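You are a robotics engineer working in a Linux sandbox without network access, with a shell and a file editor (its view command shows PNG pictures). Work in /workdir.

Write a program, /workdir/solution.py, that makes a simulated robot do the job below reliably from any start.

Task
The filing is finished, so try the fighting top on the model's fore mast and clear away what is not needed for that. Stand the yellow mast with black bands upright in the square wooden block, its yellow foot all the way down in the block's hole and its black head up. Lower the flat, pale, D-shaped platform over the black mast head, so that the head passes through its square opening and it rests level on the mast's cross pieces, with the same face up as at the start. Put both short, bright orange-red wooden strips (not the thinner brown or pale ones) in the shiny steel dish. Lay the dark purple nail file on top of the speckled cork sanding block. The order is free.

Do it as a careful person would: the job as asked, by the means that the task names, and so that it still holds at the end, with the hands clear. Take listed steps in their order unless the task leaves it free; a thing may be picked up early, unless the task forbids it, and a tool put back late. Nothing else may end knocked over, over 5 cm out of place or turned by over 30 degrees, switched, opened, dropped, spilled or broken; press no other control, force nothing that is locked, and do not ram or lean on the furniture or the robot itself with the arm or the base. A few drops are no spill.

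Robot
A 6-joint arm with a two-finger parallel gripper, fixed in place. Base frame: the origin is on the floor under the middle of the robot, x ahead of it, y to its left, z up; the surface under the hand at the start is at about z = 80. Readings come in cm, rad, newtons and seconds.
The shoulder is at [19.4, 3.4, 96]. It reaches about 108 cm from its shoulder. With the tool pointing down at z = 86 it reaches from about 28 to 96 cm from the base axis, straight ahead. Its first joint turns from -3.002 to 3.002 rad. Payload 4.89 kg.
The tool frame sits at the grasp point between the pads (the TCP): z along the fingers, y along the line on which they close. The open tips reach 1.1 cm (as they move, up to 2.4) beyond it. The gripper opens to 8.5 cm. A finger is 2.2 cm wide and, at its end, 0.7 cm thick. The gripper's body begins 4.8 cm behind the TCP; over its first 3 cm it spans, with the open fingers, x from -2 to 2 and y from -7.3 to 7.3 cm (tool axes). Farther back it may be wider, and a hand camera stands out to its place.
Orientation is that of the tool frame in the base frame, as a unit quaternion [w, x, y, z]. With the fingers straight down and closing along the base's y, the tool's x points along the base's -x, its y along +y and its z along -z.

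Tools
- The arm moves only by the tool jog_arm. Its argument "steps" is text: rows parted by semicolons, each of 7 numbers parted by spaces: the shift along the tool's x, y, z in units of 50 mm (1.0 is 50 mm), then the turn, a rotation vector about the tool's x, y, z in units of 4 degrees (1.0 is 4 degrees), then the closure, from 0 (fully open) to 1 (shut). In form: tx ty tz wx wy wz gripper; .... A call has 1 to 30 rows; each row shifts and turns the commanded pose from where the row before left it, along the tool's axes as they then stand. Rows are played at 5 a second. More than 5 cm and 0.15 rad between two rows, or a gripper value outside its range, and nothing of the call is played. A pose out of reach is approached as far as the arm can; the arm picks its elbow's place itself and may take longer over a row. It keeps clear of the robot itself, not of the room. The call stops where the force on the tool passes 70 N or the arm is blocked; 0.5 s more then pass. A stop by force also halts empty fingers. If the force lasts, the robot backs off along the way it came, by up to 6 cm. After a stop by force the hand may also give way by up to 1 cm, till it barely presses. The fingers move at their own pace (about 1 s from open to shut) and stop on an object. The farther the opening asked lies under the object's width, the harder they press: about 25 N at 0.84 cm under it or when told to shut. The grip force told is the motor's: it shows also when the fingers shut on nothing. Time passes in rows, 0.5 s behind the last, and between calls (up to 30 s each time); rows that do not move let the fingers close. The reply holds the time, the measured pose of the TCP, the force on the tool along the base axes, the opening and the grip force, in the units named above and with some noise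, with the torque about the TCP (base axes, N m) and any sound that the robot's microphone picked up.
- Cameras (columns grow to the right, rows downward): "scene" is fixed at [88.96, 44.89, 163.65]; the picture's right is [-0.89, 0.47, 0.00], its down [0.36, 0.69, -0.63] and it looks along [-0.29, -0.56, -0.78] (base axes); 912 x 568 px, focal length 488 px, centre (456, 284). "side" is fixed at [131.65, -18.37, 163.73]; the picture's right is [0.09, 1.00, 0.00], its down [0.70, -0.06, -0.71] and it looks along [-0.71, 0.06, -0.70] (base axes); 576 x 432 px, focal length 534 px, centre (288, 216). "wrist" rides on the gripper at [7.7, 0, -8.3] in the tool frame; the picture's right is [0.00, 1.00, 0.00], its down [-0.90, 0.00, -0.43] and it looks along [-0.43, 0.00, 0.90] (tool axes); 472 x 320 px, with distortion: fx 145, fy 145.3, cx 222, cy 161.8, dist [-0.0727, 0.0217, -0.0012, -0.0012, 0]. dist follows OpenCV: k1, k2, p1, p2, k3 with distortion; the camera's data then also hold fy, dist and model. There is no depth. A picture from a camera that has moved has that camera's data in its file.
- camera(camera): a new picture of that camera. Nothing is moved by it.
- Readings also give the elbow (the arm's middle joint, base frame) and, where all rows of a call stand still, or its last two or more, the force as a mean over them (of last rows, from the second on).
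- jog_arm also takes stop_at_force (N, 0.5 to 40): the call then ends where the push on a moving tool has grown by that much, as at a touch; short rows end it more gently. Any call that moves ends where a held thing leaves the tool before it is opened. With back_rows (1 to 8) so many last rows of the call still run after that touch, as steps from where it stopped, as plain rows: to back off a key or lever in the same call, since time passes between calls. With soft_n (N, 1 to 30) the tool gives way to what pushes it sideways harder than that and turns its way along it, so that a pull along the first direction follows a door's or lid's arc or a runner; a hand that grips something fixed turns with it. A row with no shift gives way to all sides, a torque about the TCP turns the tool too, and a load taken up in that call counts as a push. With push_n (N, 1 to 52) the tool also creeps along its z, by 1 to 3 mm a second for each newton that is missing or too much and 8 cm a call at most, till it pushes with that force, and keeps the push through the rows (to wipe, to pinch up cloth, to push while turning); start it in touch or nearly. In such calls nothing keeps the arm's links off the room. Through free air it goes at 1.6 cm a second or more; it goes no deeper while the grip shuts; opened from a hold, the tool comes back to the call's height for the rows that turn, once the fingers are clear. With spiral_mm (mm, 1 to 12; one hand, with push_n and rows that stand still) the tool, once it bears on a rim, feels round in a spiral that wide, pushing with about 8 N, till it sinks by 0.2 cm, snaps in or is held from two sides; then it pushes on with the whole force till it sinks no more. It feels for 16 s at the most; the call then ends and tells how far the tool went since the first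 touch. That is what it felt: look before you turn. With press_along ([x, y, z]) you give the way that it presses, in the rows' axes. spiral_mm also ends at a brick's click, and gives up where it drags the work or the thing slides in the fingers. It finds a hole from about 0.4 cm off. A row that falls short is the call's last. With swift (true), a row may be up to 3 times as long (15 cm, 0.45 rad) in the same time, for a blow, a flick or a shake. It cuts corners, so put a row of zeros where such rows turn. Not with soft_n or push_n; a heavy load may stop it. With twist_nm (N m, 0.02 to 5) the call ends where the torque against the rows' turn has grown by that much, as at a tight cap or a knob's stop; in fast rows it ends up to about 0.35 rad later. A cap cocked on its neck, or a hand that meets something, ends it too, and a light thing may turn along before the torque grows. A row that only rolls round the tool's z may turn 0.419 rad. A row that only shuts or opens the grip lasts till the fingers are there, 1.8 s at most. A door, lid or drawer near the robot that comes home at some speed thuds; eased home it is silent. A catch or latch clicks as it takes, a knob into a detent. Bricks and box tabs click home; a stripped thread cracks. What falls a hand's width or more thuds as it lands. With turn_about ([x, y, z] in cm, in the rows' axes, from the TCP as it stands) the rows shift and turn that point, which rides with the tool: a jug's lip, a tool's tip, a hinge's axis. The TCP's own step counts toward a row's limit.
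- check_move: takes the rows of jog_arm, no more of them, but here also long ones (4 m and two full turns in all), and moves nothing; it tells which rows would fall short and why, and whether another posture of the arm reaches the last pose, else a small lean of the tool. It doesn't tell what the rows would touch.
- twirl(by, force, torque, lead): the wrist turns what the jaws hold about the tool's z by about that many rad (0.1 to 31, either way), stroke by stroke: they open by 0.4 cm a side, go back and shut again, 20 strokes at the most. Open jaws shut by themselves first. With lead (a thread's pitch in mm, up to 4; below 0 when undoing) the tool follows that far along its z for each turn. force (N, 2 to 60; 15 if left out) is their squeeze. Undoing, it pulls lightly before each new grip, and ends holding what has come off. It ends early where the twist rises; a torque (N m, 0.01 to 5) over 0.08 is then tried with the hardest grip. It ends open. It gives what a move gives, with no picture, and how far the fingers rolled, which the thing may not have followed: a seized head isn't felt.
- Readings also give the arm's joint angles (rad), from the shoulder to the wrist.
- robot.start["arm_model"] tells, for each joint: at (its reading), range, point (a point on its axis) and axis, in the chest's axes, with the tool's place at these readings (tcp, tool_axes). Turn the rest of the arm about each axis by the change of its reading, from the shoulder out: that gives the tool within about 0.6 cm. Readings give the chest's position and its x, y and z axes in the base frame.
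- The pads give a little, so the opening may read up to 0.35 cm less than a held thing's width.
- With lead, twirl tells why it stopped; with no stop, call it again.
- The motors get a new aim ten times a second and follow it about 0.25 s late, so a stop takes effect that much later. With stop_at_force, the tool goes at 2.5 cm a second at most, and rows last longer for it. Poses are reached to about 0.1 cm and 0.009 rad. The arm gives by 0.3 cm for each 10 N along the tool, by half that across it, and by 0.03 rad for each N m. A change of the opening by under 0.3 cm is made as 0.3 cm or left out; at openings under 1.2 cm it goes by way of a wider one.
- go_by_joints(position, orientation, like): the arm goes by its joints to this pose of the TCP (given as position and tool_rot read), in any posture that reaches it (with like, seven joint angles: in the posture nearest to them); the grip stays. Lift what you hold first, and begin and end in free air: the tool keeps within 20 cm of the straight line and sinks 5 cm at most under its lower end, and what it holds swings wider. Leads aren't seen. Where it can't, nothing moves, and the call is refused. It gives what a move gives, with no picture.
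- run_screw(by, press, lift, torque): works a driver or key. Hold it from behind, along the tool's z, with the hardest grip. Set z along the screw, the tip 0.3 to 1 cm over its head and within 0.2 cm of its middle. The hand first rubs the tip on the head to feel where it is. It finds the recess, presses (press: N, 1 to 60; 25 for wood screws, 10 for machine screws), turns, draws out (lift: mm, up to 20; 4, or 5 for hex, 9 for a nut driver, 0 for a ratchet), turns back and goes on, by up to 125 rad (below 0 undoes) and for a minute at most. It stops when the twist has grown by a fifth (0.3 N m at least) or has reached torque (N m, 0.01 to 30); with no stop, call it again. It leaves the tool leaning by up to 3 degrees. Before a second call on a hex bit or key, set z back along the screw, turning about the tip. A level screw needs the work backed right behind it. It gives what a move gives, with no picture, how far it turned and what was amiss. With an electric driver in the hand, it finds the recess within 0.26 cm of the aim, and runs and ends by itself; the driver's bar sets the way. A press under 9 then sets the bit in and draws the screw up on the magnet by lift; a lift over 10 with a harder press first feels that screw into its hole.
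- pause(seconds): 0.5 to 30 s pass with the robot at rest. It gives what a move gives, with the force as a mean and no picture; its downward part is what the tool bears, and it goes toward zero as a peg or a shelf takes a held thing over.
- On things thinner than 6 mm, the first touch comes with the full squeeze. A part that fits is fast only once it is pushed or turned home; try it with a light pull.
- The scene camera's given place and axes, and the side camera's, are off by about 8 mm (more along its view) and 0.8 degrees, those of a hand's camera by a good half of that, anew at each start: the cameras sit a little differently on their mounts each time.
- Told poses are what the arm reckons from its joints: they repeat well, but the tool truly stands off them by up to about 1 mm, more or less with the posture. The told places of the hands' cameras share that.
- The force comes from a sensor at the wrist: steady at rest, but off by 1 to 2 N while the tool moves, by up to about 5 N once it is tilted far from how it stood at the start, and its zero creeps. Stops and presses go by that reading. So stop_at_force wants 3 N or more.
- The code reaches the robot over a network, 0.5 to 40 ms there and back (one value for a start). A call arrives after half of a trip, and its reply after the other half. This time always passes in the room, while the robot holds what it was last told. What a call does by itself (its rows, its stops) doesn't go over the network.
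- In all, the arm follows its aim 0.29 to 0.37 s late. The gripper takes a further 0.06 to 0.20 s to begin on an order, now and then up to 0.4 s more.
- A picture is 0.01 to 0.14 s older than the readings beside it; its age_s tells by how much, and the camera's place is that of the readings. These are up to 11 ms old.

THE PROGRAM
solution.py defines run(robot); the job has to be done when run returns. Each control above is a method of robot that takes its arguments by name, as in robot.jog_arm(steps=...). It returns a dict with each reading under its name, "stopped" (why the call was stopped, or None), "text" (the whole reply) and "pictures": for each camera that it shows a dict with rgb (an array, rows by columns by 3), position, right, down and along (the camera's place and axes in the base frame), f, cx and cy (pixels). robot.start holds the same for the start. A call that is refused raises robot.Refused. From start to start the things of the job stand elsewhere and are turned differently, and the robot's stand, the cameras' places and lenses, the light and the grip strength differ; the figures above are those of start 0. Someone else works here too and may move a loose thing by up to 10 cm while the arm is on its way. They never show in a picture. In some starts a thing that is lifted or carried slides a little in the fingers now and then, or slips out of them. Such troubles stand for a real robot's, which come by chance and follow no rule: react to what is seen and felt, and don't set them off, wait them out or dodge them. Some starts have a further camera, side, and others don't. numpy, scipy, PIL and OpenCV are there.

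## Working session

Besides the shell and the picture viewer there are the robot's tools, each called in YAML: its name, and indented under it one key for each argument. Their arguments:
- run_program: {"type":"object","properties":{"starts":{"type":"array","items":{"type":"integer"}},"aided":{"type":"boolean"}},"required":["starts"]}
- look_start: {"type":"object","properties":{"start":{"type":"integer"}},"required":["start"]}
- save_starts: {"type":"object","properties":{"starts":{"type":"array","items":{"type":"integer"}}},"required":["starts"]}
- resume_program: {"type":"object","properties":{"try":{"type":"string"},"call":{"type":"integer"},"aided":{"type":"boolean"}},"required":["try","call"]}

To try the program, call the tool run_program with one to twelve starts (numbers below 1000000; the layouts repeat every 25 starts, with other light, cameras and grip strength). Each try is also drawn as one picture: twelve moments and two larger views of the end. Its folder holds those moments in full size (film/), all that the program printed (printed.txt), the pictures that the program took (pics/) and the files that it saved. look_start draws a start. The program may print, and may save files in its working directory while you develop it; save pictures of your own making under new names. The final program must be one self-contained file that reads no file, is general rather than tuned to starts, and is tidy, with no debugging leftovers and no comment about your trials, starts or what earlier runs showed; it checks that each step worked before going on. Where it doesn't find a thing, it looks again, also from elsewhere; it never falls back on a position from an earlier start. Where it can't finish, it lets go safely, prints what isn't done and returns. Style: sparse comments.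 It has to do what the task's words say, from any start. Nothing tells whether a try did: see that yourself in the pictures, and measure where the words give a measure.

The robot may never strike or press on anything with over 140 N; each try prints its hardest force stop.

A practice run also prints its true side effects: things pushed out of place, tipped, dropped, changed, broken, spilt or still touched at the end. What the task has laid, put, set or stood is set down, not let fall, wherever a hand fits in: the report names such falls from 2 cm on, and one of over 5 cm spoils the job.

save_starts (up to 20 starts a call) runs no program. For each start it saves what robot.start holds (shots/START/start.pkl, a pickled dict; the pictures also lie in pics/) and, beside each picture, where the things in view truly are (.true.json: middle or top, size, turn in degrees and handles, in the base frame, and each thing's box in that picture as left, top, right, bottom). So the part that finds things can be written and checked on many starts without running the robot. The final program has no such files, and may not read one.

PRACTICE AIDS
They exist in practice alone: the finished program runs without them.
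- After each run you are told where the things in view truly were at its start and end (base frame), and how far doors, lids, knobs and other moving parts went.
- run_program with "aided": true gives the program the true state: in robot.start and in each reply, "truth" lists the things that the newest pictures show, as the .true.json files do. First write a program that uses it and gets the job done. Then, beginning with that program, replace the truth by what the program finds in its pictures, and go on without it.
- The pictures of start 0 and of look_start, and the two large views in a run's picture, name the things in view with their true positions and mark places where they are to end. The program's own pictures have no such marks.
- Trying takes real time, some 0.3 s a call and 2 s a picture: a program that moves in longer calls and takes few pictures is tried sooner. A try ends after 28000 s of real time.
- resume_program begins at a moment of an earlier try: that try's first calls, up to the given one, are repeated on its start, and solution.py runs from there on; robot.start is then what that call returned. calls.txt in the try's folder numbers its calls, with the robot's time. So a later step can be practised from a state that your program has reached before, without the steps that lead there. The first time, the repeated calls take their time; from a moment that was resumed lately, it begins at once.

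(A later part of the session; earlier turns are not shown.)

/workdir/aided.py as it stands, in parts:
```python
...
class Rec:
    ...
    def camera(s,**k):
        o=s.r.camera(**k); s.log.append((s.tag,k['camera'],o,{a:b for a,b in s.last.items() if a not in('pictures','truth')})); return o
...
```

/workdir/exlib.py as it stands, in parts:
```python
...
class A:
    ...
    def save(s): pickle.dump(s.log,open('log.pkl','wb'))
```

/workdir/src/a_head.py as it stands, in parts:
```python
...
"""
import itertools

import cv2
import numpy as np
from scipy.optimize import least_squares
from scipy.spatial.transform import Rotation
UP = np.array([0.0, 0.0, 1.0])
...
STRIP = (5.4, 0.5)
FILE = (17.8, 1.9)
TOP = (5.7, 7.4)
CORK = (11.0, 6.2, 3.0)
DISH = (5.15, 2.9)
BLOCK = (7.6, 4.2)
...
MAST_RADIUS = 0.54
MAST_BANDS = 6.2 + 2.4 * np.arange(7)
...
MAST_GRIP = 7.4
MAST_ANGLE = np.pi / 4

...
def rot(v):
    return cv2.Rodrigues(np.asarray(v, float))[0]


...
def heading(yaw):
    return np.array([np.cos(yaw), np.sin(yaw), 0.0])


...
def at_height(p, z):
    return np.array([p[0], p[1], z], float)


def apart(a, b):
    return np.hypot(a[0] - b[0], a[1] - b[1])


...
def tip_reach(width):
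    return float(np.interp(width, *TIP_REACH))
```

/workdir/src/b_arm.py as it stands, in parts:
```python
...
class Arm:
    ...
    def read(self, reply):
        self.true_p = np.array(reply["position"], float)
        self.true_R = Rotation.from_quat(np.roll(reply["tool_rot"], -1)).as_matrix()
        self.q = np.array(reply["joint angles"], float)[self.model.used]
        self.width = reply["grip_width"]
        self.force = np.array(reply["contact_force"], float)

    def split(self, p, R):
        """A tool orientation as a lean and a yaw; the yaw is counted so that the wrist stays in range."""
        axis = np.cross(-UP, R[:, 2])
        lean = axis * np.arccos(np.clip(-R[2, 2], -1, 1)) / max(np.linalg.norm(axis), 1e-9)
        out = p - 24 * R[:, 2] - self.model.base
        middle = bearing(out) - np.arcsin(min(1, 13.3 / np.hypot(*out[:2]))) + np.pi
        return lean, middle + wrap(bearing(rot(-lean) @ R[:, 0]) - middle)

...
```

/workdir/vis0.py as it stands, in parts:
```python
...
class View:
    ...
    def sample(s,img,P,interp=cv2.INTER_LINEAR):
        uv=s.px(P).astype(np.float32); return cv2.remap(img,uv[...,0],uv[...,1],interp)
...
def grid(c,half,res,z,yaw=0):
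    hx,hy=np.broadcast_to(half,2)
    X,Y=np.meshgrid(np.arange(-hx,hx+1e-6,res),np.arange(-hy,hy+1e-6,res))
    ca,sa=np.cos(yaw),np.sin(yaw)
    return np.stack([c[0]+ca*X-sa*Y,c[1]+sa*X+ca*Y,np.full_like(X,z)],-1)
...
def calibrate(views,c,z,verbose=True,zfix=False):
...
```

```bash
cd /workdir && cat > data.py <<'E'
import pickle,numpy as np,glob,os
from scipy.spatial.transform import Rotation
NAMES={'fore mast':'mast','mast block socket':'block','fighting top':'top','notched trestletree':'strip','nail file':'file','sanding block':'cork','parts dish':'dish','mast crosstrees':'cross'}
def load(run):
    L=pickle.load(open(f'runs/{run}/log.pkl','rb')); out=[]; T={}
    for tag,cam,o,last in L:
        new={}
        for t in o.get('truth',[]):
            if t['name'] in NAMES: new.setdefault(NAMES[t['name']],[]).append((np.array(t.get('centre',t.get('top')),float),np.radians(t['yaw']),t.get('tilt')))
        for n,ts in new.items():
            if len(ts)>=len(T.get(n,[])): T[n]=ts
            else:
                k=np.argmin([np.linalg.norm(ts[0][0]-q[0]) for q in T[n]]); T[n]=list(T[n]); T[n][k]=ts[0]
        out.append(dict(tag=tag,cam=cam,pic=o['pictures'][cam],T=dict(T),seen=new,truth=o.get('truth'),last=last,p=np.array(last['position']),R=Rotation.from_quat(np.roll(last['tool_rot'],-1)).as_matrix(),w=last['grip_width']))
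    for k in range(len(out)-2,-1,-1):
        for n,ts in out[k+1]['T'].items():
            if len(ts)>len(out[k]['T'].get(n,[])): out[k]['T'][n]=ts
    return out
RUNS=['006_start1','006_start7']+[f'008_start{s}' for s in range(2,7)]
E
cat > t2.py <<'E'
from data import *; from vis0 import *
np.set_printoptions(precision=2,suppress=True,linewidth=200)
FIX={}
for run in RUNS:
    D=load(run); V=[View(d['pic']) for d in D if d['tag'].startswith('cal')]
    c=D[0]['T']['block'][0][0]+[37.6-10,-9.7+4,0]
    x=calibrate(V,c,80.3,verbose=False,zfix=True); FIX[run]=x[:6]; print(run,x[:3],np.degrees(x[3:6]))
    def col(tag,name,pts,z,k=0):
        d=[d for d in D if d['tag']==tag and d['cam']=='wrist']
        if not d: return
        d=d[0]; v=View(d['pic'],x); ts=d['T'][name]; p,a,_=min(ts,key=lambda t:np.linalg.norm(t[0]-d['p']))
        P=np.array([[p[0]+np.cos(a)*u-np.sin(a)*w,p[1]+np.sin(a)*u+np.cos(a)*w,z] for u,w in pts])[None]
        return np.median(v.sample(v.rgb,P)[0],0)
    def f(c):
        if c is None: return '-'
        l=np.log(c+8); return f'{c.astype(int)} rg{l[0]-l[1]:+.2f} bg{l[2]-l[1]:+.2f}'
    ring=lambda r:[(r*np.cos(t),r*np.sin(t)) for t in np.arange(0,6.28,0.2)]
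    print('  wood',f(col('look block','block',ring(10),80)),'|',f(col('look mast','mast',[(u,w) for u in range(-10,8) for w in (-4,4)],80)),'|',f(col('look cork','cork',ring(9),80)),'| mat',f(col('look strip','strip',ring(4),80.3)),f(col('look file','file',ring(6),80.3)))
    print('  strip',f(col('look strip','strip',[(u,0) for u in np.arange(-2,2,.3)],80.6)),'file',f(col('look file','file',[(u,0) for u in np.arange(-8,8,.3)],80.6)),'top',f(col('look top','top',[(u,w) for u in (-2.6,2.6) for w in np.arange(-1,1,.2)],80.6)),'mast',f(col('look mast','mast',[(u,0) for u in np.arange(-5,8,.3)],82)))
    print('  block',f(col('look block','block',ring(2.3),84.2)),'hole',f(col('look block','block',ring(.2),84.2)),'cork',f(col('look cork','cork',ring(2),83)),'dish',f(col('look dish','dish',ring(2.5),81)))
pickle.dump(FIX,open('fix.pkl','wb'))
E
python3 t2.py
```

```text
006_start1 [ 0.15 -0.1  -0.79] [-0.04  0.48 -0.2 ]
  wood [176 134  94] rg+0.26 bg-0.33 | [187 144 100] rg+0.25 bg-0.34 | [196 153 109] rg+0.23 bg-0.32 | mat [46 72 61] rg-0.40 bg-0.15 [69 75 65] rg-0.08 bg-0.13
  strip [196 106  74] rg+0.58 bg-0.32 file [65 49 63] rg+0.25 bg+0.21 top [226 181 145] rg+0.21 bg-0.21 mast [192 143  82] rg+0.28 bg-0.51
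  block [181 139  94] rg+0.25 bg-0.36 hole [38 25 12] rg+0.33 bg-0.50 cork [202 151  99] rg+0.28 bg-0.39 dish [86 78 67] rg+0.09 bg-0.13
006_start7 [-0.1  -0.16 -1.07] [ 0.23 -0.    0.4 ]
  wood [164 126  91] rg+0.25 bg-0.30 | [181 138 101] rg+0.26 bg-0.29 | [199 156 114] rg+0.23 bg-0.29 | mat [35 65 55] rg-0.52 bg-0.14 [69 87 79] rg-0.22 bg-0.09
  strip [168  85  60] rg+0.64 bg-0.31 file [74 56 74] rg+0.24 bg+0.24 top [207 167 138] rg+0.20 bg-0.18 mast [182 135  79] rg+0.28 bg-0.50
  block [170 130  91] rg+0.25 bg-0.34 hole [38 23 10] rg+0.39 bg-0.54 cork [205 154 104] rg+0.27 bg-0.37 dish [84 74 66] rg+0.11 bg-0.10
008_start2 [-0.95  0.34  0.04] [0.05 0.01 0.18]
  wood [189 138  98] rg+0.30 bg-0.32 | [203 150 103] rg+0.29 bg-0.36 | [189 141  98] rg+0.28 bg-0.34 | mat [50 67 54] rg-0.26 bg-0.20 [80 85 72] rg-0.05 bg-0.16
  strip [209 101  67] rg+0.69 bg-0.37 file [82 60 74] rg+0.29 bg+0.19 top [248 198 156] rg+0.22 bg-0.22 mast [211 149  83] rg+0.33 bg-0.55
  block [194 143  96] rg+0.29 bg-0.37 hole [44 27 13] rg+0.40 bg-0.51 cork [201 144  93] rg+0.32 bg-0.40 dish [94 81 69] rg+0.14 bg-0.14
008_start3 [-0.49  0.19  0.11] [ 0.3  -0.05  0.12]
  wood [156 123  87] rg+0.22 bg-0.33 | [180 141  98] rg+0.23 bg-0.34 | [178 143 102] rg+0.21 bg-0.32 | mat [31 60 52] rg-0.56 bg-0.13 [68 87 71] rg-0.22 bg-0.18
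  strip [153  85  60] rg+0.55 bg-0.31 file [67 51 65] rg+0.24 bg+0.21 top [223 182 146] rg+0.19 bg-0.21 mast [186 140  78] rg+0.27 bg-0.54
  block [161 125  84] rg+0.24 bg-0.37 hole [30 19  7] rg+0.34 bg-0.59 cork [179 135  87] rg+0.27 bg-0.40 dish [88 80 69] rg+0.08 bg-0.13
008_start4 [-0.03  0.07 -0.94] [ 0.33  0.1  -0.04]
  wood [181 133  94] rg+0.29 bg-0.32 | [216 159 112] rg+0.29 bg-0.33 | [200 147 104] rg+0.29 bg-0.32 | mat [56 90 70] rg-0.43 bg-0.23 [ 79 100  83] rg-0.22 bg-0.18
  strip [139  67  47] rg+0.67 bg-0.30 file [83 60 75] rg+0.30 bg+0.20 top [247 194 156] rg+0.23 bg-0.21 mast [218 155  89] rg+0.33 bg-0.52
  block [189 138  94] rg+0.30 bg-0.36 hole [37 20  8] rg+0.47 bg-0.53 cork [210 151  98] rg+0.32 bg-0.41 dish [109  93  84] rg+0.14 bg-0.10
008_start5 [ 0.07 -0.27  0.1 ] [-0.51 -0.03 -0.19]
  wood [176 134  95] rg+0.26 bg-0.32 | [215 164 114] rg+0.26 bg-0.34 | [187 146 102] rg+0.24 bg-0.33 | mat [53 75 63] rg-0.30 bg-0.16 [85 98 88] rg-0.13 bg-0.10
  strip [187  98  71] rg+0.61 bg-0.29 file [77 57 73] rg+0.27 bg+0.22 top [239 194 156] rg+0.20 bg-0.21 mast [222 162  93] rg+0.30 bg-0.52
  block [186 141  95] rg+0.26 bg-0.37 hole [46 30 15] rg+0.34 bg-0.52 cork [197 145  93] rg+0.29 bg-0.41 dish [100  89  80] rg+0.11 bg-0.10
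008_start6 [ 0.18 -0.63 -0.91] [-0.6   0.36  0.08]
  wood [198 156 114] rg+0.23 bg-0.29 | [208 163 115] rg+0.23 bg-0.33 | [234 187 137] rg+0.21 bg-0.30 | mat [48 79 67] rg-0.45 bg-0.15 [74 94 83] rg-0.21 bg-0.11
  strip [166  85  60] rg+0.62 bg-0.32 file [74 57 73] rg+0.24 bg+0.23 top - mast [207 156  89] rg+0.27 bg-0.52
  block [204 160 111] rg+0.23 bg-0.34 hole [40 26 11] rg+0.34 bg-0.58 cork [237 182 122] rg+0.25 bg-0.38 dish [99 90 81] rg+0.09 bg-0.10
```

```bash
cd /workdir && cat > t3.py <<'E'
from data import *; from vis0 import *
FIX=pickle.load(open('fix.pkl','rb'))
rows=[]
for run in ('008_start3','008_start6'):
    D=load(run); x=FIX[run]; row=[]
    for d in D[:3]:
        v=View(d['pic'],x); G=grid((62,-28),(62,38),0.2,81.5,np.pi/4)[::-1]
        row.append(v.sample(v.rgb,G))
    rows.append(np.hstack(row))
    row2=[]
    for o in row:
        L=np.log(cv2.GaussianBlur(o.astype(np.float32),(0,0),0.7)+8); rg=L[...,0]-L[...,1]-0.24; bg=L[...,2]-L[...,1]+0.33
        row2.append(np.clip(np.stack([128+rg*400,128-(rg+bg)*200,128+bg*500],-1),0,255).astype(np.uint8))
    if run=='008_start3': rows.append(np.hstack(row2))
Image.fromarray(np.vstack(rows)).save('v/a.png')
E
python3 t3.py
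```

```text
(no output)
```

View /workdir/v/a.png

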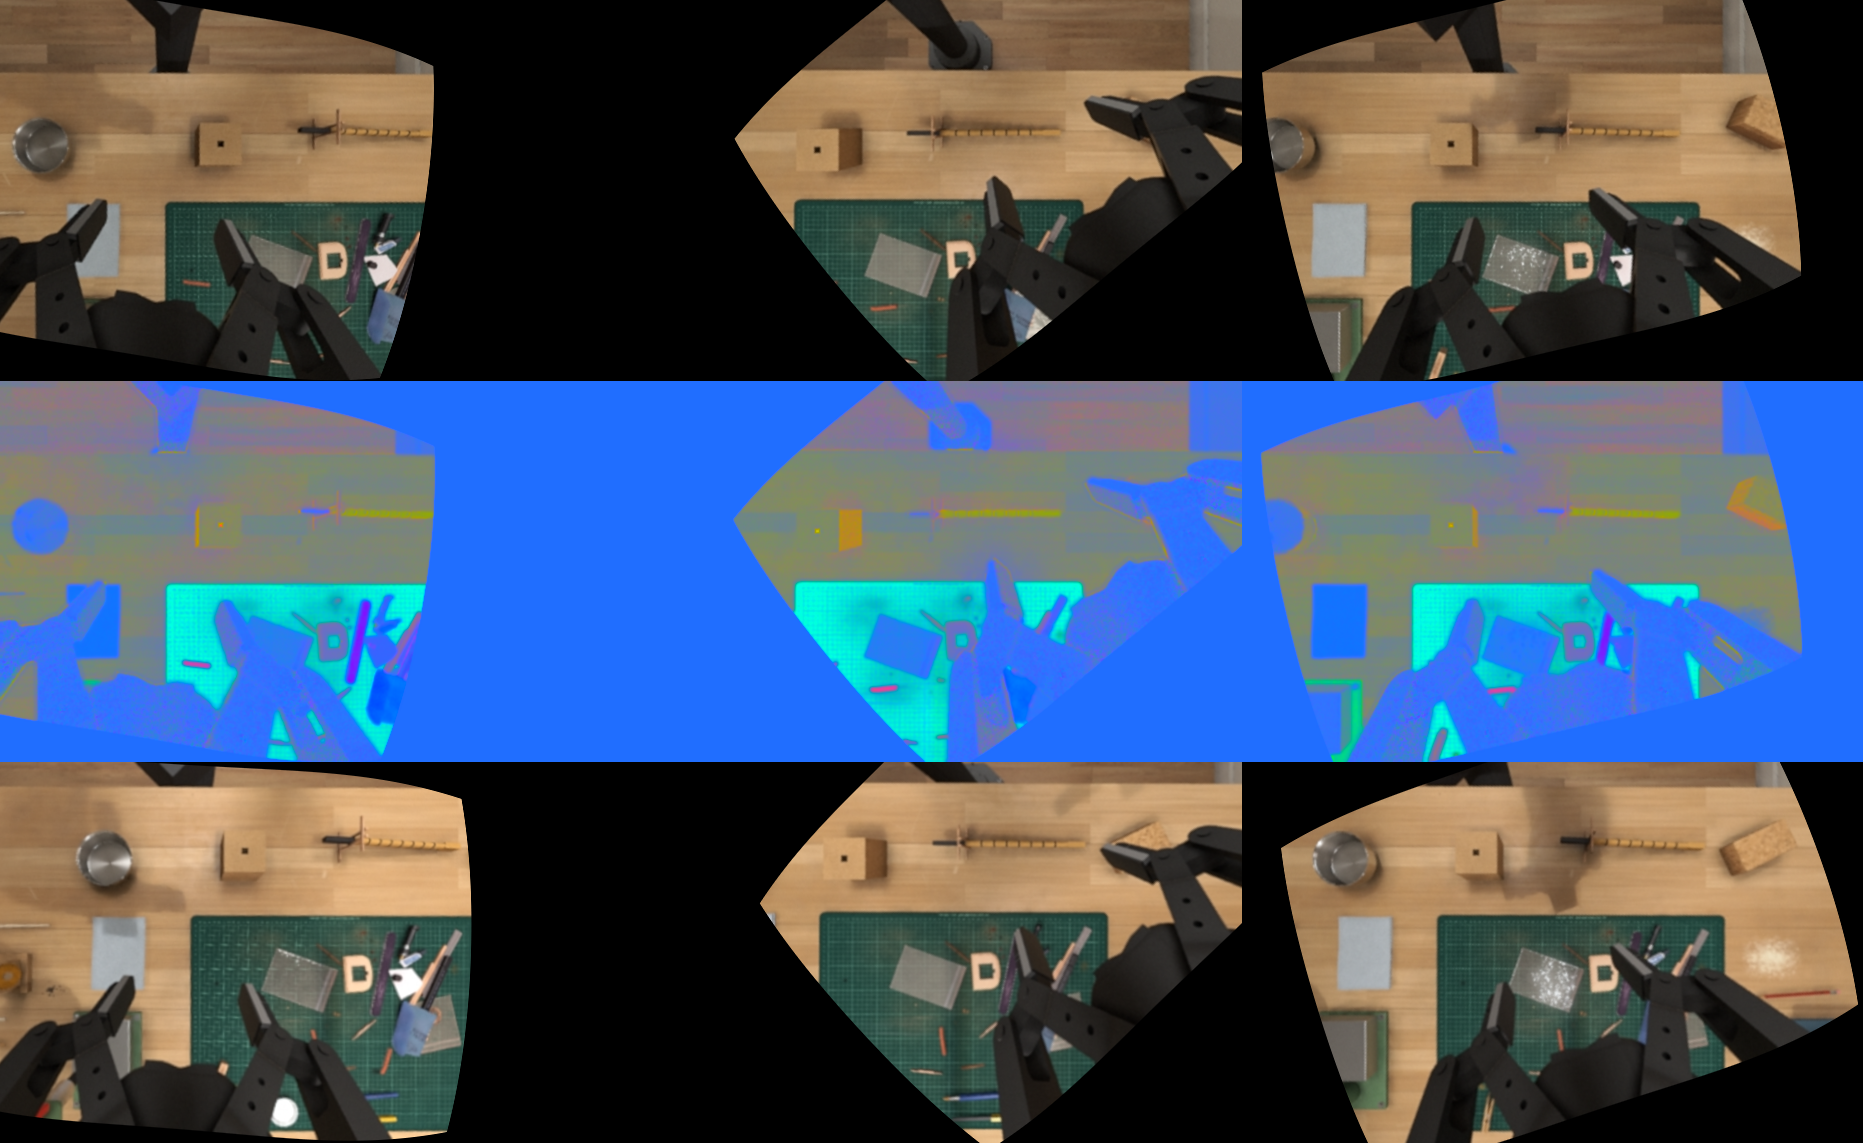

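```bash
cd /workdir && cat > t3.py <<'E'
from data import *; from vis0 import *
FIX=pickle.load(open('fix.pkl','rb'))
rows=[]
for run in ('008_start2','006_start7','008_start4'):
    D=load(run); x=FIX[run]; row=[]
    for tag,name,z,half in (('look top','top',80.6,5),('near top','top',80.6,5),('lifted top','top',None,5),('look cork','cork',83,7.5),('look block','block',84.2,6),('after dish','dish',82.9,7.5)):
        d=[d for d in D if d['tag']==tag]
        if not d: row.append(np.zeros((316,316,3),np.uint8)); continue
        d=d[-1 if name=='dish' else 0]; v=View(d['pic'],x); p,a,_=d['T'][name][0]
        G=grid(p,half,half*2/315,z or p[2]+.12,a)[::-1]; o=v.sample(v.rgb,G,cv2.INTER_CUBIC)
        for k in range(-int(half),int(half)+1):
            c=int(round((k+half)/(half*2/315))); o[:5,c:c+1]=255; o[c:c+1,:5]=255
        row.append(o)
    rows.append(np.hstack(row))
Image.fromarray(np.vstack(rows)).save('v/a.png')
E
python3 t3.py
```

```text
(no output)
```

View /workdir/v/a.png

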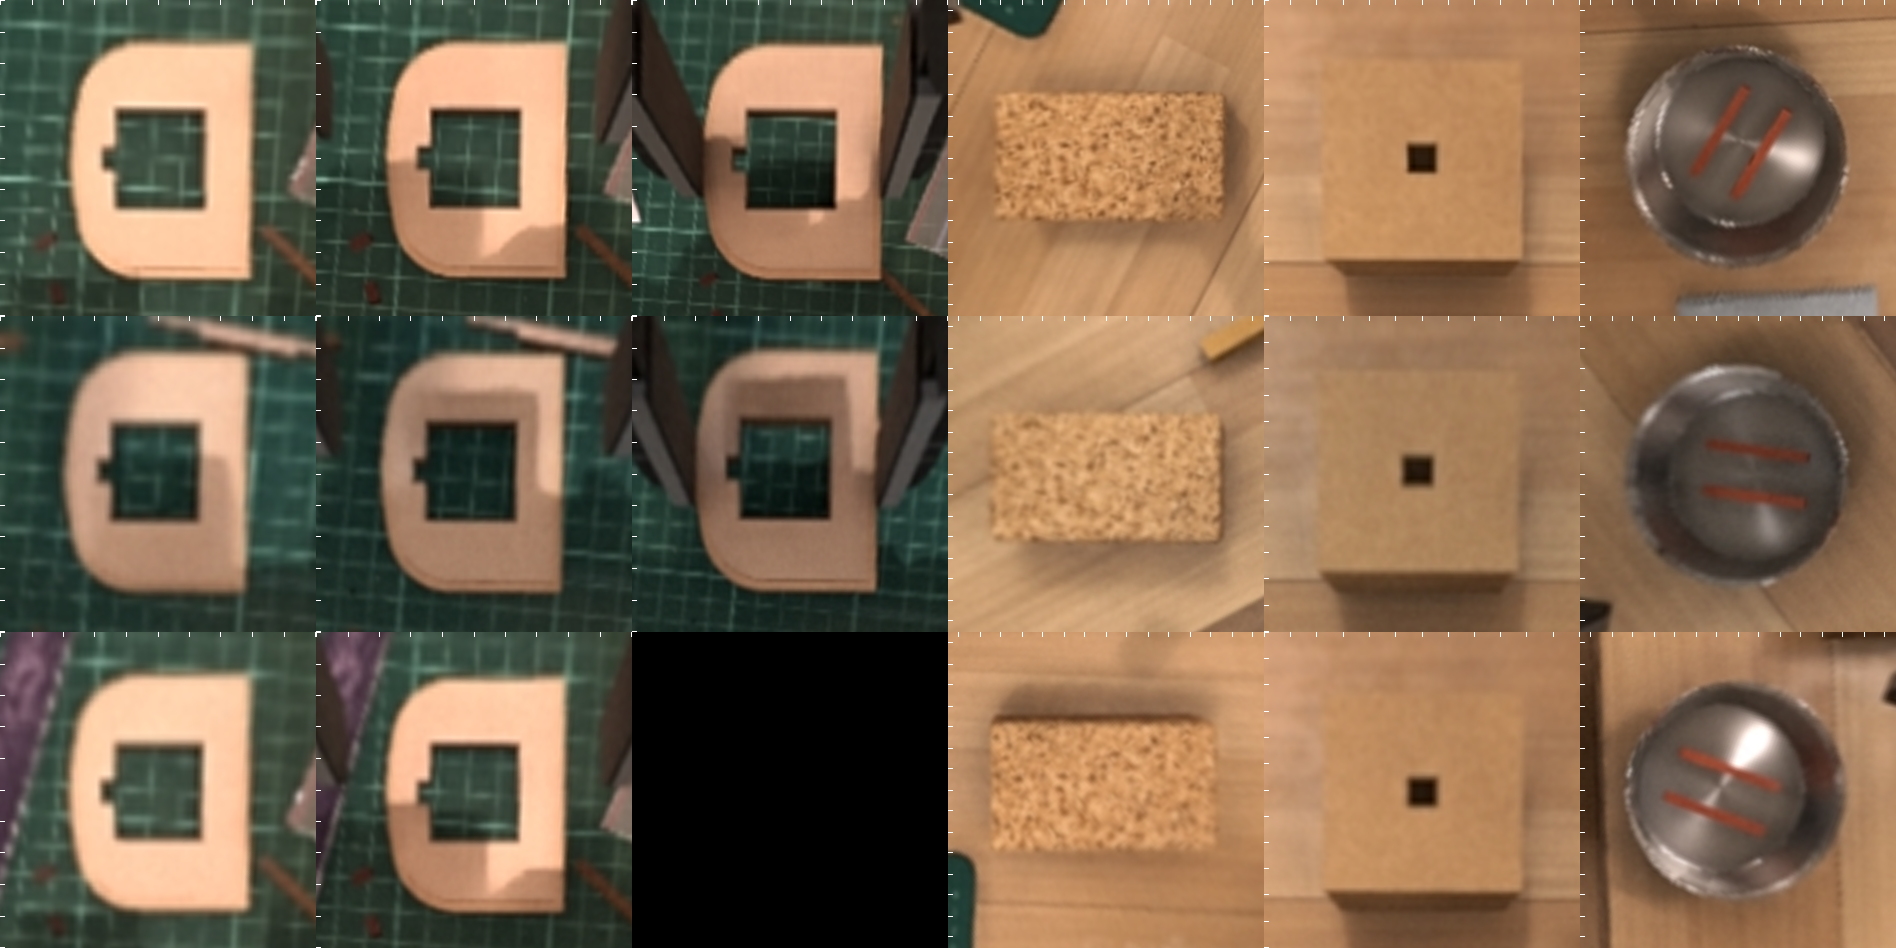

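```bash
cd /workdir && cat > src/c_see.py <<'E'


def ramp(x, zero, one):
    return np.clip((x - zero) / (one - zero), 0, 1)


def band(x, low, high, soft):
    return ramp(x, low - soft, low) * ramp(x, high + soft, high)


def blur(image, sigma):
    return cv2.GaussianBlur(image, (0, 0), sigma)


def speckle(light):
    """Fine contrast that has no direction, unlike wood grain and edges."""
    light = blur(light, 0.6)
    gx, gy = (cv2.Sobel(light - blur(light, 2.0), cv2.CV_32F, dx, 1 - dx) / 8 for dx in (1, 0))
    xx, yy, xy = (blur(product, 2.0) for product in (gx * gx, gy * gy, gx * gy))
    return np.sqrt(np.maximum((xx + yy) / 2 - np.hypot((xx - yy) / 2, xy), 0))


# How well each pixel fits a material, 0 to 1. Colours are log ratios, counted from the bench's wood.
CUES = {
    "wood": lambda v: band(v.red, -0.05, 0.09, 0.05) * band(v.blue, -0.08, 0.05, 0.04) * ramp(v.light, -1.2, -0.9),
    "green": lambda v: ramp(v.red, -0.28, -0.42) * ramp(v.blue, 0.34, 0.27),
    "bare": lambda v: np.maximum(v.cue("wood"), v.cue("green")),
    "red": lambda v: ramp(v.red, 0.08, 0.27) * band(v.blue, -0.08, 0.16, 0.08),
    "purple": lambda v: ramp(np.minimum(v.red + 0.25, v.blue - 0.33), 0.04, 0.14),
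    "yellow": lambda v: ramp(v.blue, -0.05, -0.14) * band(v.red, -0.08, 0.09, 0.06),
    "pale": lambda v: band(v.blue, 0.085, 0.18, 0.05) * band(v.red, -0.11, 0.02, 0.08) * ramp(v.light, -0.9, -0.6),
    "steel": lambda v: band(v.blue, 0.14, 0.31, 0.07) * band(v.red, -0.25, -0.07, 0.07),
    "dark": lambda v: ramp(v.light, -0.5, -1.2),
    "cork": lambda v: (ramp(speckle(v.light), 0.003, 0.009) * band(blur(v.blue, 1.5), -0.13, -0.045, 0.04)
                       * band(blur(v.red, 1.5), -0.02, 0.08, 0.04)),
}


class View:
    """A picture and its camera. fix corrects the camera's told place and axes, in its own frame."""

    def __init__(self, picture, fix=np.zeros(6), wood=np.zeros(3), hand=None):
        self.rgb = np.asarray(picture["rgb"], np.float32)
        self.told_p = np.array(picture["position"], float)
        self.told_R = Rotation.from_matrix(np.c_[picture["right"], picture["down"], picture["along"]]).as_matrix()
        self.focal = np.array([picture["f"], picture.get("fy", picture["f"])])
        self.middle = np.array([picture["cx"], picture["cy"]]) - 0.5
        self.dist = np.array(picture.get("dist", np.zeros(5)), float)
        self.hand = hand
        self.place(fix)
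        self.develop(wood)

    def place(self, fix):
        self.p, self.R = self.told_p + self.told_R @ fix[:3], self.told_R @ rot(fix[3:])

    def develop(self, wood):
        red, green, blue = cv2.split(np.log(self.rgb + 8))
        self.red, self.blue = blur(red - green, 0.6) - float(wood[0]), blur(blue - green, 0.6) - float(wood[1])
        self.light = green - float(wood[2])
        self.cues = {}
        self.clear = np.pad(np.ones(np.subtract(green.shape, 4), np.float32), 2)
        if self.hand is not None:
            self.mask_hand(*self.hand)

    def mask_hand(self, p, R, width):
        tip, y = tip_reach(width), width / 2
        joint = min(y + 3.0, 6.9)
        parts = ([(1.15, y, tip), (1.15, y + 0.8, tip), (1.3, y, tip - 4.0), (1.3, y + 1.7, tip - 3.4)],
                 [(1.5, y, tip - 4.0), (1.9, joint - 0.9, tip - 3.4), (1.9, joint + 0.8, tip - 5.4),
                  (2.0, 0.6, -8.5), (2.0, 5.5, -8.5)],
                 [(2.0, -3.2, -4.6), (2.0, 3.2, -4.6), (2.0, -3.2, -8.0), (2.0, 3.2, -8.0)])
        for part, side in itertools.product(parts, (1, -1)):
            corners = np.concatenate([np.multiply(part, (front, side, 1)) for front in (1, -1)])
            hull = cv2.convexHull(np.round(self.pixel(p + corners @ R.T)).astype(np.int32))
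            cv2.fillConvexPoly(self.clear, hull, 0)
        self.clear = cv2.erode(self.clear, np.ones((3, 3)))

    def cue(self, name):
        if name not in self.cues:
            image = 1 - self.cue(name[4:]) if name.startswith("not ") else CUES[name](self)
            self.cues[name] = image.astype(np.float32)
        return self.cues[name]

    def distort(self, x, y):
        k1, k2, p1, p2, k3 = self.dist
        r = x * x + y * y
        gain = 1 + r * (k1 + r * (k2 + r * k3))
        return x * gain + 2 * p1 * x * y + p2 * (r + 2 * x * x), y * gain + p1 * (r + 2 * y * y) + 2 * p2 * x * y

    def pixel(self, points):
        q = (points - self.p) @ self.R
        flat = np.clip(q[..., :2] / np.maximum(q[..., 2:], 1e-3), -3, 3)
        return np.stack(self.distort(flat[..., 0], flat[..., 1]), -1) * self.focal + self.middle

    def on_plane(self, pixels, z):
        wanted = (pixels - self.middle) / self.focal
        flat = wanted.copy()
        for _ in range(12):
            flat += 0.9 * (wanted - np.stack(self.distort(flat[..., 0], flat[..., 1]), -1))
        rays = np.concatenate([flat, np.ones_like(flat[..., :1])], -1) @ self.R.T
        return self.p + rays * (z - self.p[2]) / rays[..., 2:]

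    def sample(self, image, points):
        """The image's values at points in the room, and whether the camera sees those points."""
        where = np.moveaxis(self.pixel(points), -1, 0)[::-1]
        return map_coordinates(image, where, order=1), map_coordinates(self.clear, where, order=0)


def grid(centre, half, pitch, yaw=0.0):
    """Points on a level plane, as rows (y) by columns (x)."""
    x, y = (pitch * np.arange(-round(h / pitch), round(h / pitch) + 1) for h in np.broadcast_to(half, 2))
    return centre + x[None, :, None] * heading(yaw) + y[:, None, None] * heading(yaw + np.pi / 2)


def chart(views, cue, points, unseen=0.0):
    """A cue at the points, taken mostly from the nearest camera that sees each."""
    total, weights = 1e-9 * unseen, 1e-9
    for view in views:
        value, seen = view.sample(view.cue(cue), points)
        weight = seen * (30 / np.linalg.norm(points - view.p, axis=-1)) ** 6
        total, weights = total + weight * value, weights + weight
    return (total / weights).astype(np.float32)


def patch(x0, x1, y0, y1, nx, ny, z=0.0):
    return np.array([(x, y, z) for x in np.linspace(x0, x1, nx) for y in np.linspace(y0, y1, ny)])


def arc(radius, count=32, start=0.0, span=2 * np.pi):
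    return np.array([radius * heading(start + span * k / count) for k in range(count)])


def bar(cue, length, width, margin):
    """A rectangle of one material with something else on each of its sides."""
    x, y, count = length / 2, width / 2, int(2 * length)
    inside = patch(margin - x, x - margin, margin - y, y - margin, count, max(2, int(width) + 1))
    sides = [patch(-x + margin, x - margin, s * (y + 2 * margin), s * (y + 2 * margin), count, 1) for s in (1, -1)]
    ends = [patch(s * (x + 2 * margin), s * (x + 2 * margin + 0.4), -y / 2, y / 2, 2, 4) for s in (1, -1)]
    return [(cue, inside)] + [("not " + cue, points) for points in sides + ends]


def top_outline(grow):
    """The platform's edge: straight toward +x, rounded toward -x."""
    x, y = TOP[0] / 2 + grow, TOP[1] / 2 + grow
    angles = np.linspace(-1.45, 1.45, 22)
    bow = np.c_[-0.3 - (x - 0.3) * np.cos(angles) ** 0.6, y * np.sign(angles) * np.abs(np.sin(angles)) ** 0.8, 0 * angles]
    return np.concatenate([bow, patch(0, x - 0.3, -y, y, 5, 2), patch(x, x, -y, y, 1, 14)])


def top_opening(grow):
    x, y = 1.42 + grow, 1.55 + grow
    return np.concatenate([patch(-x, x, -y, y, 6, 2), patch(-x, x, 0.8, 1.2, 2, 2), patch(-x, x, -1.2, -0.8, 2, 2)]) + (0.07, 0, 0)


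def along_mast(stations, across, tilt=MAST_TILT):
    """Points on a lying mast, counted from its foot, in a frame at its grip with x toward the foot."""
    return np.array([((MAST_GRIP - s) * np.cos(tilt), y, (s - MAST_GRIP) * np.sin(tilt))
                     for s in stations for y in across])


class Shape:
    """Materials expected at points of a thing's own frame, whose origin is rise above what it lies on."""

    def __init__(self, rise, period, pitch, parts, enough):
        self.rise, self.period, self.pitch, self.parts, self.enough = rise, period, pitch, parts, enough
        self.radius = max(np.linalg.norm(points, axis=1).max() for _, points in parts)

    def rate(self, view, poses, z):
        """For each pose (x, y, yaw), how well each part matches."""
        cos, sin = np.cos(poses[:, 2:]), np.sin(poses[:, 2:])
        marks = []
        for cue, points in self.parts:
            x, y, up = points.T
            room = np.stack(np.broadcast_arrays(poses[:, :1] + cos * x - sin * y, poses[:, 1:2] + sin * x + cos * y, z + up), -1)
            value, seen = view.sample(view.cue(cue), room)
            marks.append(((value * seen).sum(1) + 0.02 * len(points)) / (seen.sum(1) + 0.04 * len(points)))
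        return np.array(marks)

    def refine(self, view, pose, z):
        """The best pose near a rough one, as a Thing."""
        pose = np.array(pose, float)
        moves = np.array(list(itertools.product((0, -1, 1), repeat=3))) * (1, 1, bool(self.period) / self.radius)
        for step in np.repeat((0.3, 0.15, 0.07, 0.03), 4):
            poses = pose + step * moves
            marks = self.rate(view, poses, z)
            best = self.blend(marks).argmax()
            pose = poses[best]
        return Thing(np.array([pose[0], pose[1], z]), pose[2], marks[:, best].min())

    def blend(self, marks):
        return np.exp(np.average(np.log(marks + 0.05), 0, [len(points) ** 0.5 for _, points in self.parts]))

    def search(self, views, centre, reach, z, count):
        """The best few poses within reach of a centre, as Things."""
        rim = int(self.radius / self.pitch) + 2
        points = grid(at_height(centre, z), reach + rim * self.pitch, self.pitch)
        charts = {cue: chart(views, cue, points, 0.4) for cue in {cue for cue, _ in self.parts}}
        cue, own = self.parts[0]
        spread = max(self.pitch, np.linalg.norm(own, axis=1).min()) / self.pitch
        near = cv2.dilate(np.uint8(charts[cue] > 0.45), np.ones((2 * int(spread) + 1,) * 2))
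        rows, columns = np.nonzero(near * (np.linalg.norm(points - at_height(centre, z), axis=-1) < reach))
        flat = rows * points.shape[1] + columns
        best, yaws = np.zeros(len(flat)), np.zeros(len(flat))
        for yaw in np.arange(0, self.period or 1e-3, 2 * self.pitch / self.radius):
            marks, live = [], np.arange(len(flat))
            for cue, own in self.parts:
                shifts = np.round(own @ rot(yaw * UP).T / self.pitch).astype(int) @ (1, points.shape[1], 0)
                marks.append(charts[cue].ravel()[flat[live, None] + shifts].mean(1))
                keep = marks[-1] > 0.2
                marks, live = [mark[keep] for mark in marks], live[keep]
            if len(live):
                score = np.sqrt(self.blend(np.array(marks)) * np.min(marks, 0))
                better = score > best[live]
                best[live[better]], yaws[live[better]] = score[better], yaw
        spots, found = points[rows, columns], []
        while len(found) < count and best.any():
            k = best.argmax()
            found.append(Thing(spots[k], yaws[k], best[k]))
            offset = (spots - spots[k]) @ rot(yaws[k] * UP)
            best[(np.abs(offset[:, 0]) < max(self.radius, 2)) & (np.abs(offset[:, 1]) < max(self.radius / 4, 0.6))] = 0
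        return found

    def find(self, view, centre, reach, z, count=3):
        """The sure matches in one picture, the best first."""
        fits = [self.refine(view, (*rough.p[:2], rough.yaw), z) for rough in self.search([view], centre, reach, z, count)]
        sure = []
        for fit in sorted(fits, key=lambda fit: -fit.score):
            if fit.score > self.enough and all(apart(fit.p, other.p) > 0.45 for other in sure):
                sure.append(fit)
        return sure


Thing = namedtuple("Thing", "p yaw score")

SHAPES = {
    "strip": Shape(0.2, np.pi, 0.2, bar("red", *STRIP, 0.13), 0.55),
    "file": Shape(0.2, np.pi, 0.35, bar("purple", *FILE, 0.25), 0.5),
    "cork": Shape(CORK[2], np.pi, 0.5, bar("cork", *CORK[:2], 0.4), 0.55),
    "top": Shape(0.2, 2 * np.pi, 0.3, [
        ("pale", top_outline(-0.25)), ("pale", top_opening(0.25)),
        ("not pale", top_opening(-0.25)), ("not pale", top_outline(0.3))], 0.6),
    "dish": Shape(DISH[1], 0, 0.4, [
        ("steel", np.concatenate([arc(DISH[0] - 0.6), arc(3.0, 16), arc(1.0, 6)])),
        ("not steel", arc(DISH[0] + 0.6)), ("bare", arc(DISH[0] + 1.8))], 0.55),
    "block": Shape(BLOCK[1], 0, 0.2, [("dark", arc(0.3, 8))] + [
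        ("wood", np.concatenate([arc(r, 5, k * np.pi / 2, np.pi / 2) for r in (1.3, 2.2, 3.2)])) for k in range(4)], 0.7),
    "mast": Shape(MAST_RADIUS + MAST_GRIP * np.sin(MAST_TILT), 2 * np.pi, 0.35, [
        ("yellow", along_mast(np.r_[0.3, 1.4, 2.6, MAST_BANDS[0] + 1.2 + 2.4 * np.arange(-1, 7)], (-0.25, 0.25))),
        ("not yellow", along_mast(np.arange(1, 22, 1.5), (-0.95, 0.95))),
        ("not yellow", along_mast((-0.5, -0.8), (-0.3, 0.3))),
        ("dark", along_mast(np.arange(26, 29, 0.5), (0,)))], 0.5),
}
E
python3 - <<'E'
import re
s=open('/workdir/src/a_head.py').read()
s=s.replace("import itertools\n","import itertools\nfrom collections import namedtuple\n").replace("from scipy.optimize","from scipy.ndimage import gaussian_filter, map_coordinates\nfrom scipy.optimize")
s=s.replace("MAST_ANGLE =","MAST_TILT = np.radians(4.9)\nMAST_ANGLE =")
open('/workdir/src/a_head.py','w').write(s)
E
cat > lib.py <<'E'
import pickle,glob,time,sys
exec(''.join(open(f).read() for f in sorted(glob.glob('/workdir/src/[a-z]_*.py'))))
from data import load,RUNS
from PIL import Image
np.set_printoptions(precision=2,suppress=True,linewidth=200)
FIX=pickle.load(open('/workdir/fix.pkl','rb'))
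def views(run):
    D=load(run); x=FIX[run]
    mk=lambda d,w=np.zeros(3):View(d['pic'],x,w,(d['p'],d['R'],d['w']))
    c=D[0]['T']['block'][0][0]; G=grid(at_height(c+[3,-3,0],80),(35,6),0.5,np.pi/4); S=[]
    for d in D[:3]:
        v=mk(d); s=v.sample(v.red,G)[1]>0; S.append(np.stack([v.sample(i,G)[0][s] for i in (v.red,v.blue,v.light)],1))
    wood=np.median(np.concatenate(S),0)
    D=[d for d in D if d['cam']=='wrist']
    for d in D: d['v']=mk(d,wood)
    return D
def save(ims,k,name='v/a.png'):
    ims=[np.clip(i,0,255).astype(np.uint8) for i in ims]; ims=[np.dstack([i]*3) if i.ndim==2 else i for i in ims]
    while len(ims)%k: ims.append(ims[0]*0)
    Image.fromarray(np.vstack([np.hstack(ims[i:i+k]) for i in range(0,len(ims),k)])).save('/workdir/'+name)
E
cat > t4.py <<'E'
from lib import *
ims=[]
for run,tags in (('008_start2',('sur2','near top','lifted file','touch mast')),('008_start4',('sur2','look file','near strip','held cork'))):
    D=views(run)
    for t in tags:
        v=([d for d in D if d['tag']==t]+D)[0]['v']; o=v.rgb.copy(); o[...,2]+=(1-v.clear)*90; ims.append(o)
D=views('006_start7')
for t in ('cal0','look cork'):
    v=[d for d in D if d['tag']==t][0]['v']; ims+=[speckle(v.light)*15000,v.cue('cork')*255]
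save(ims,4)
E
python3 t4.py
```

```text
(no output)
```

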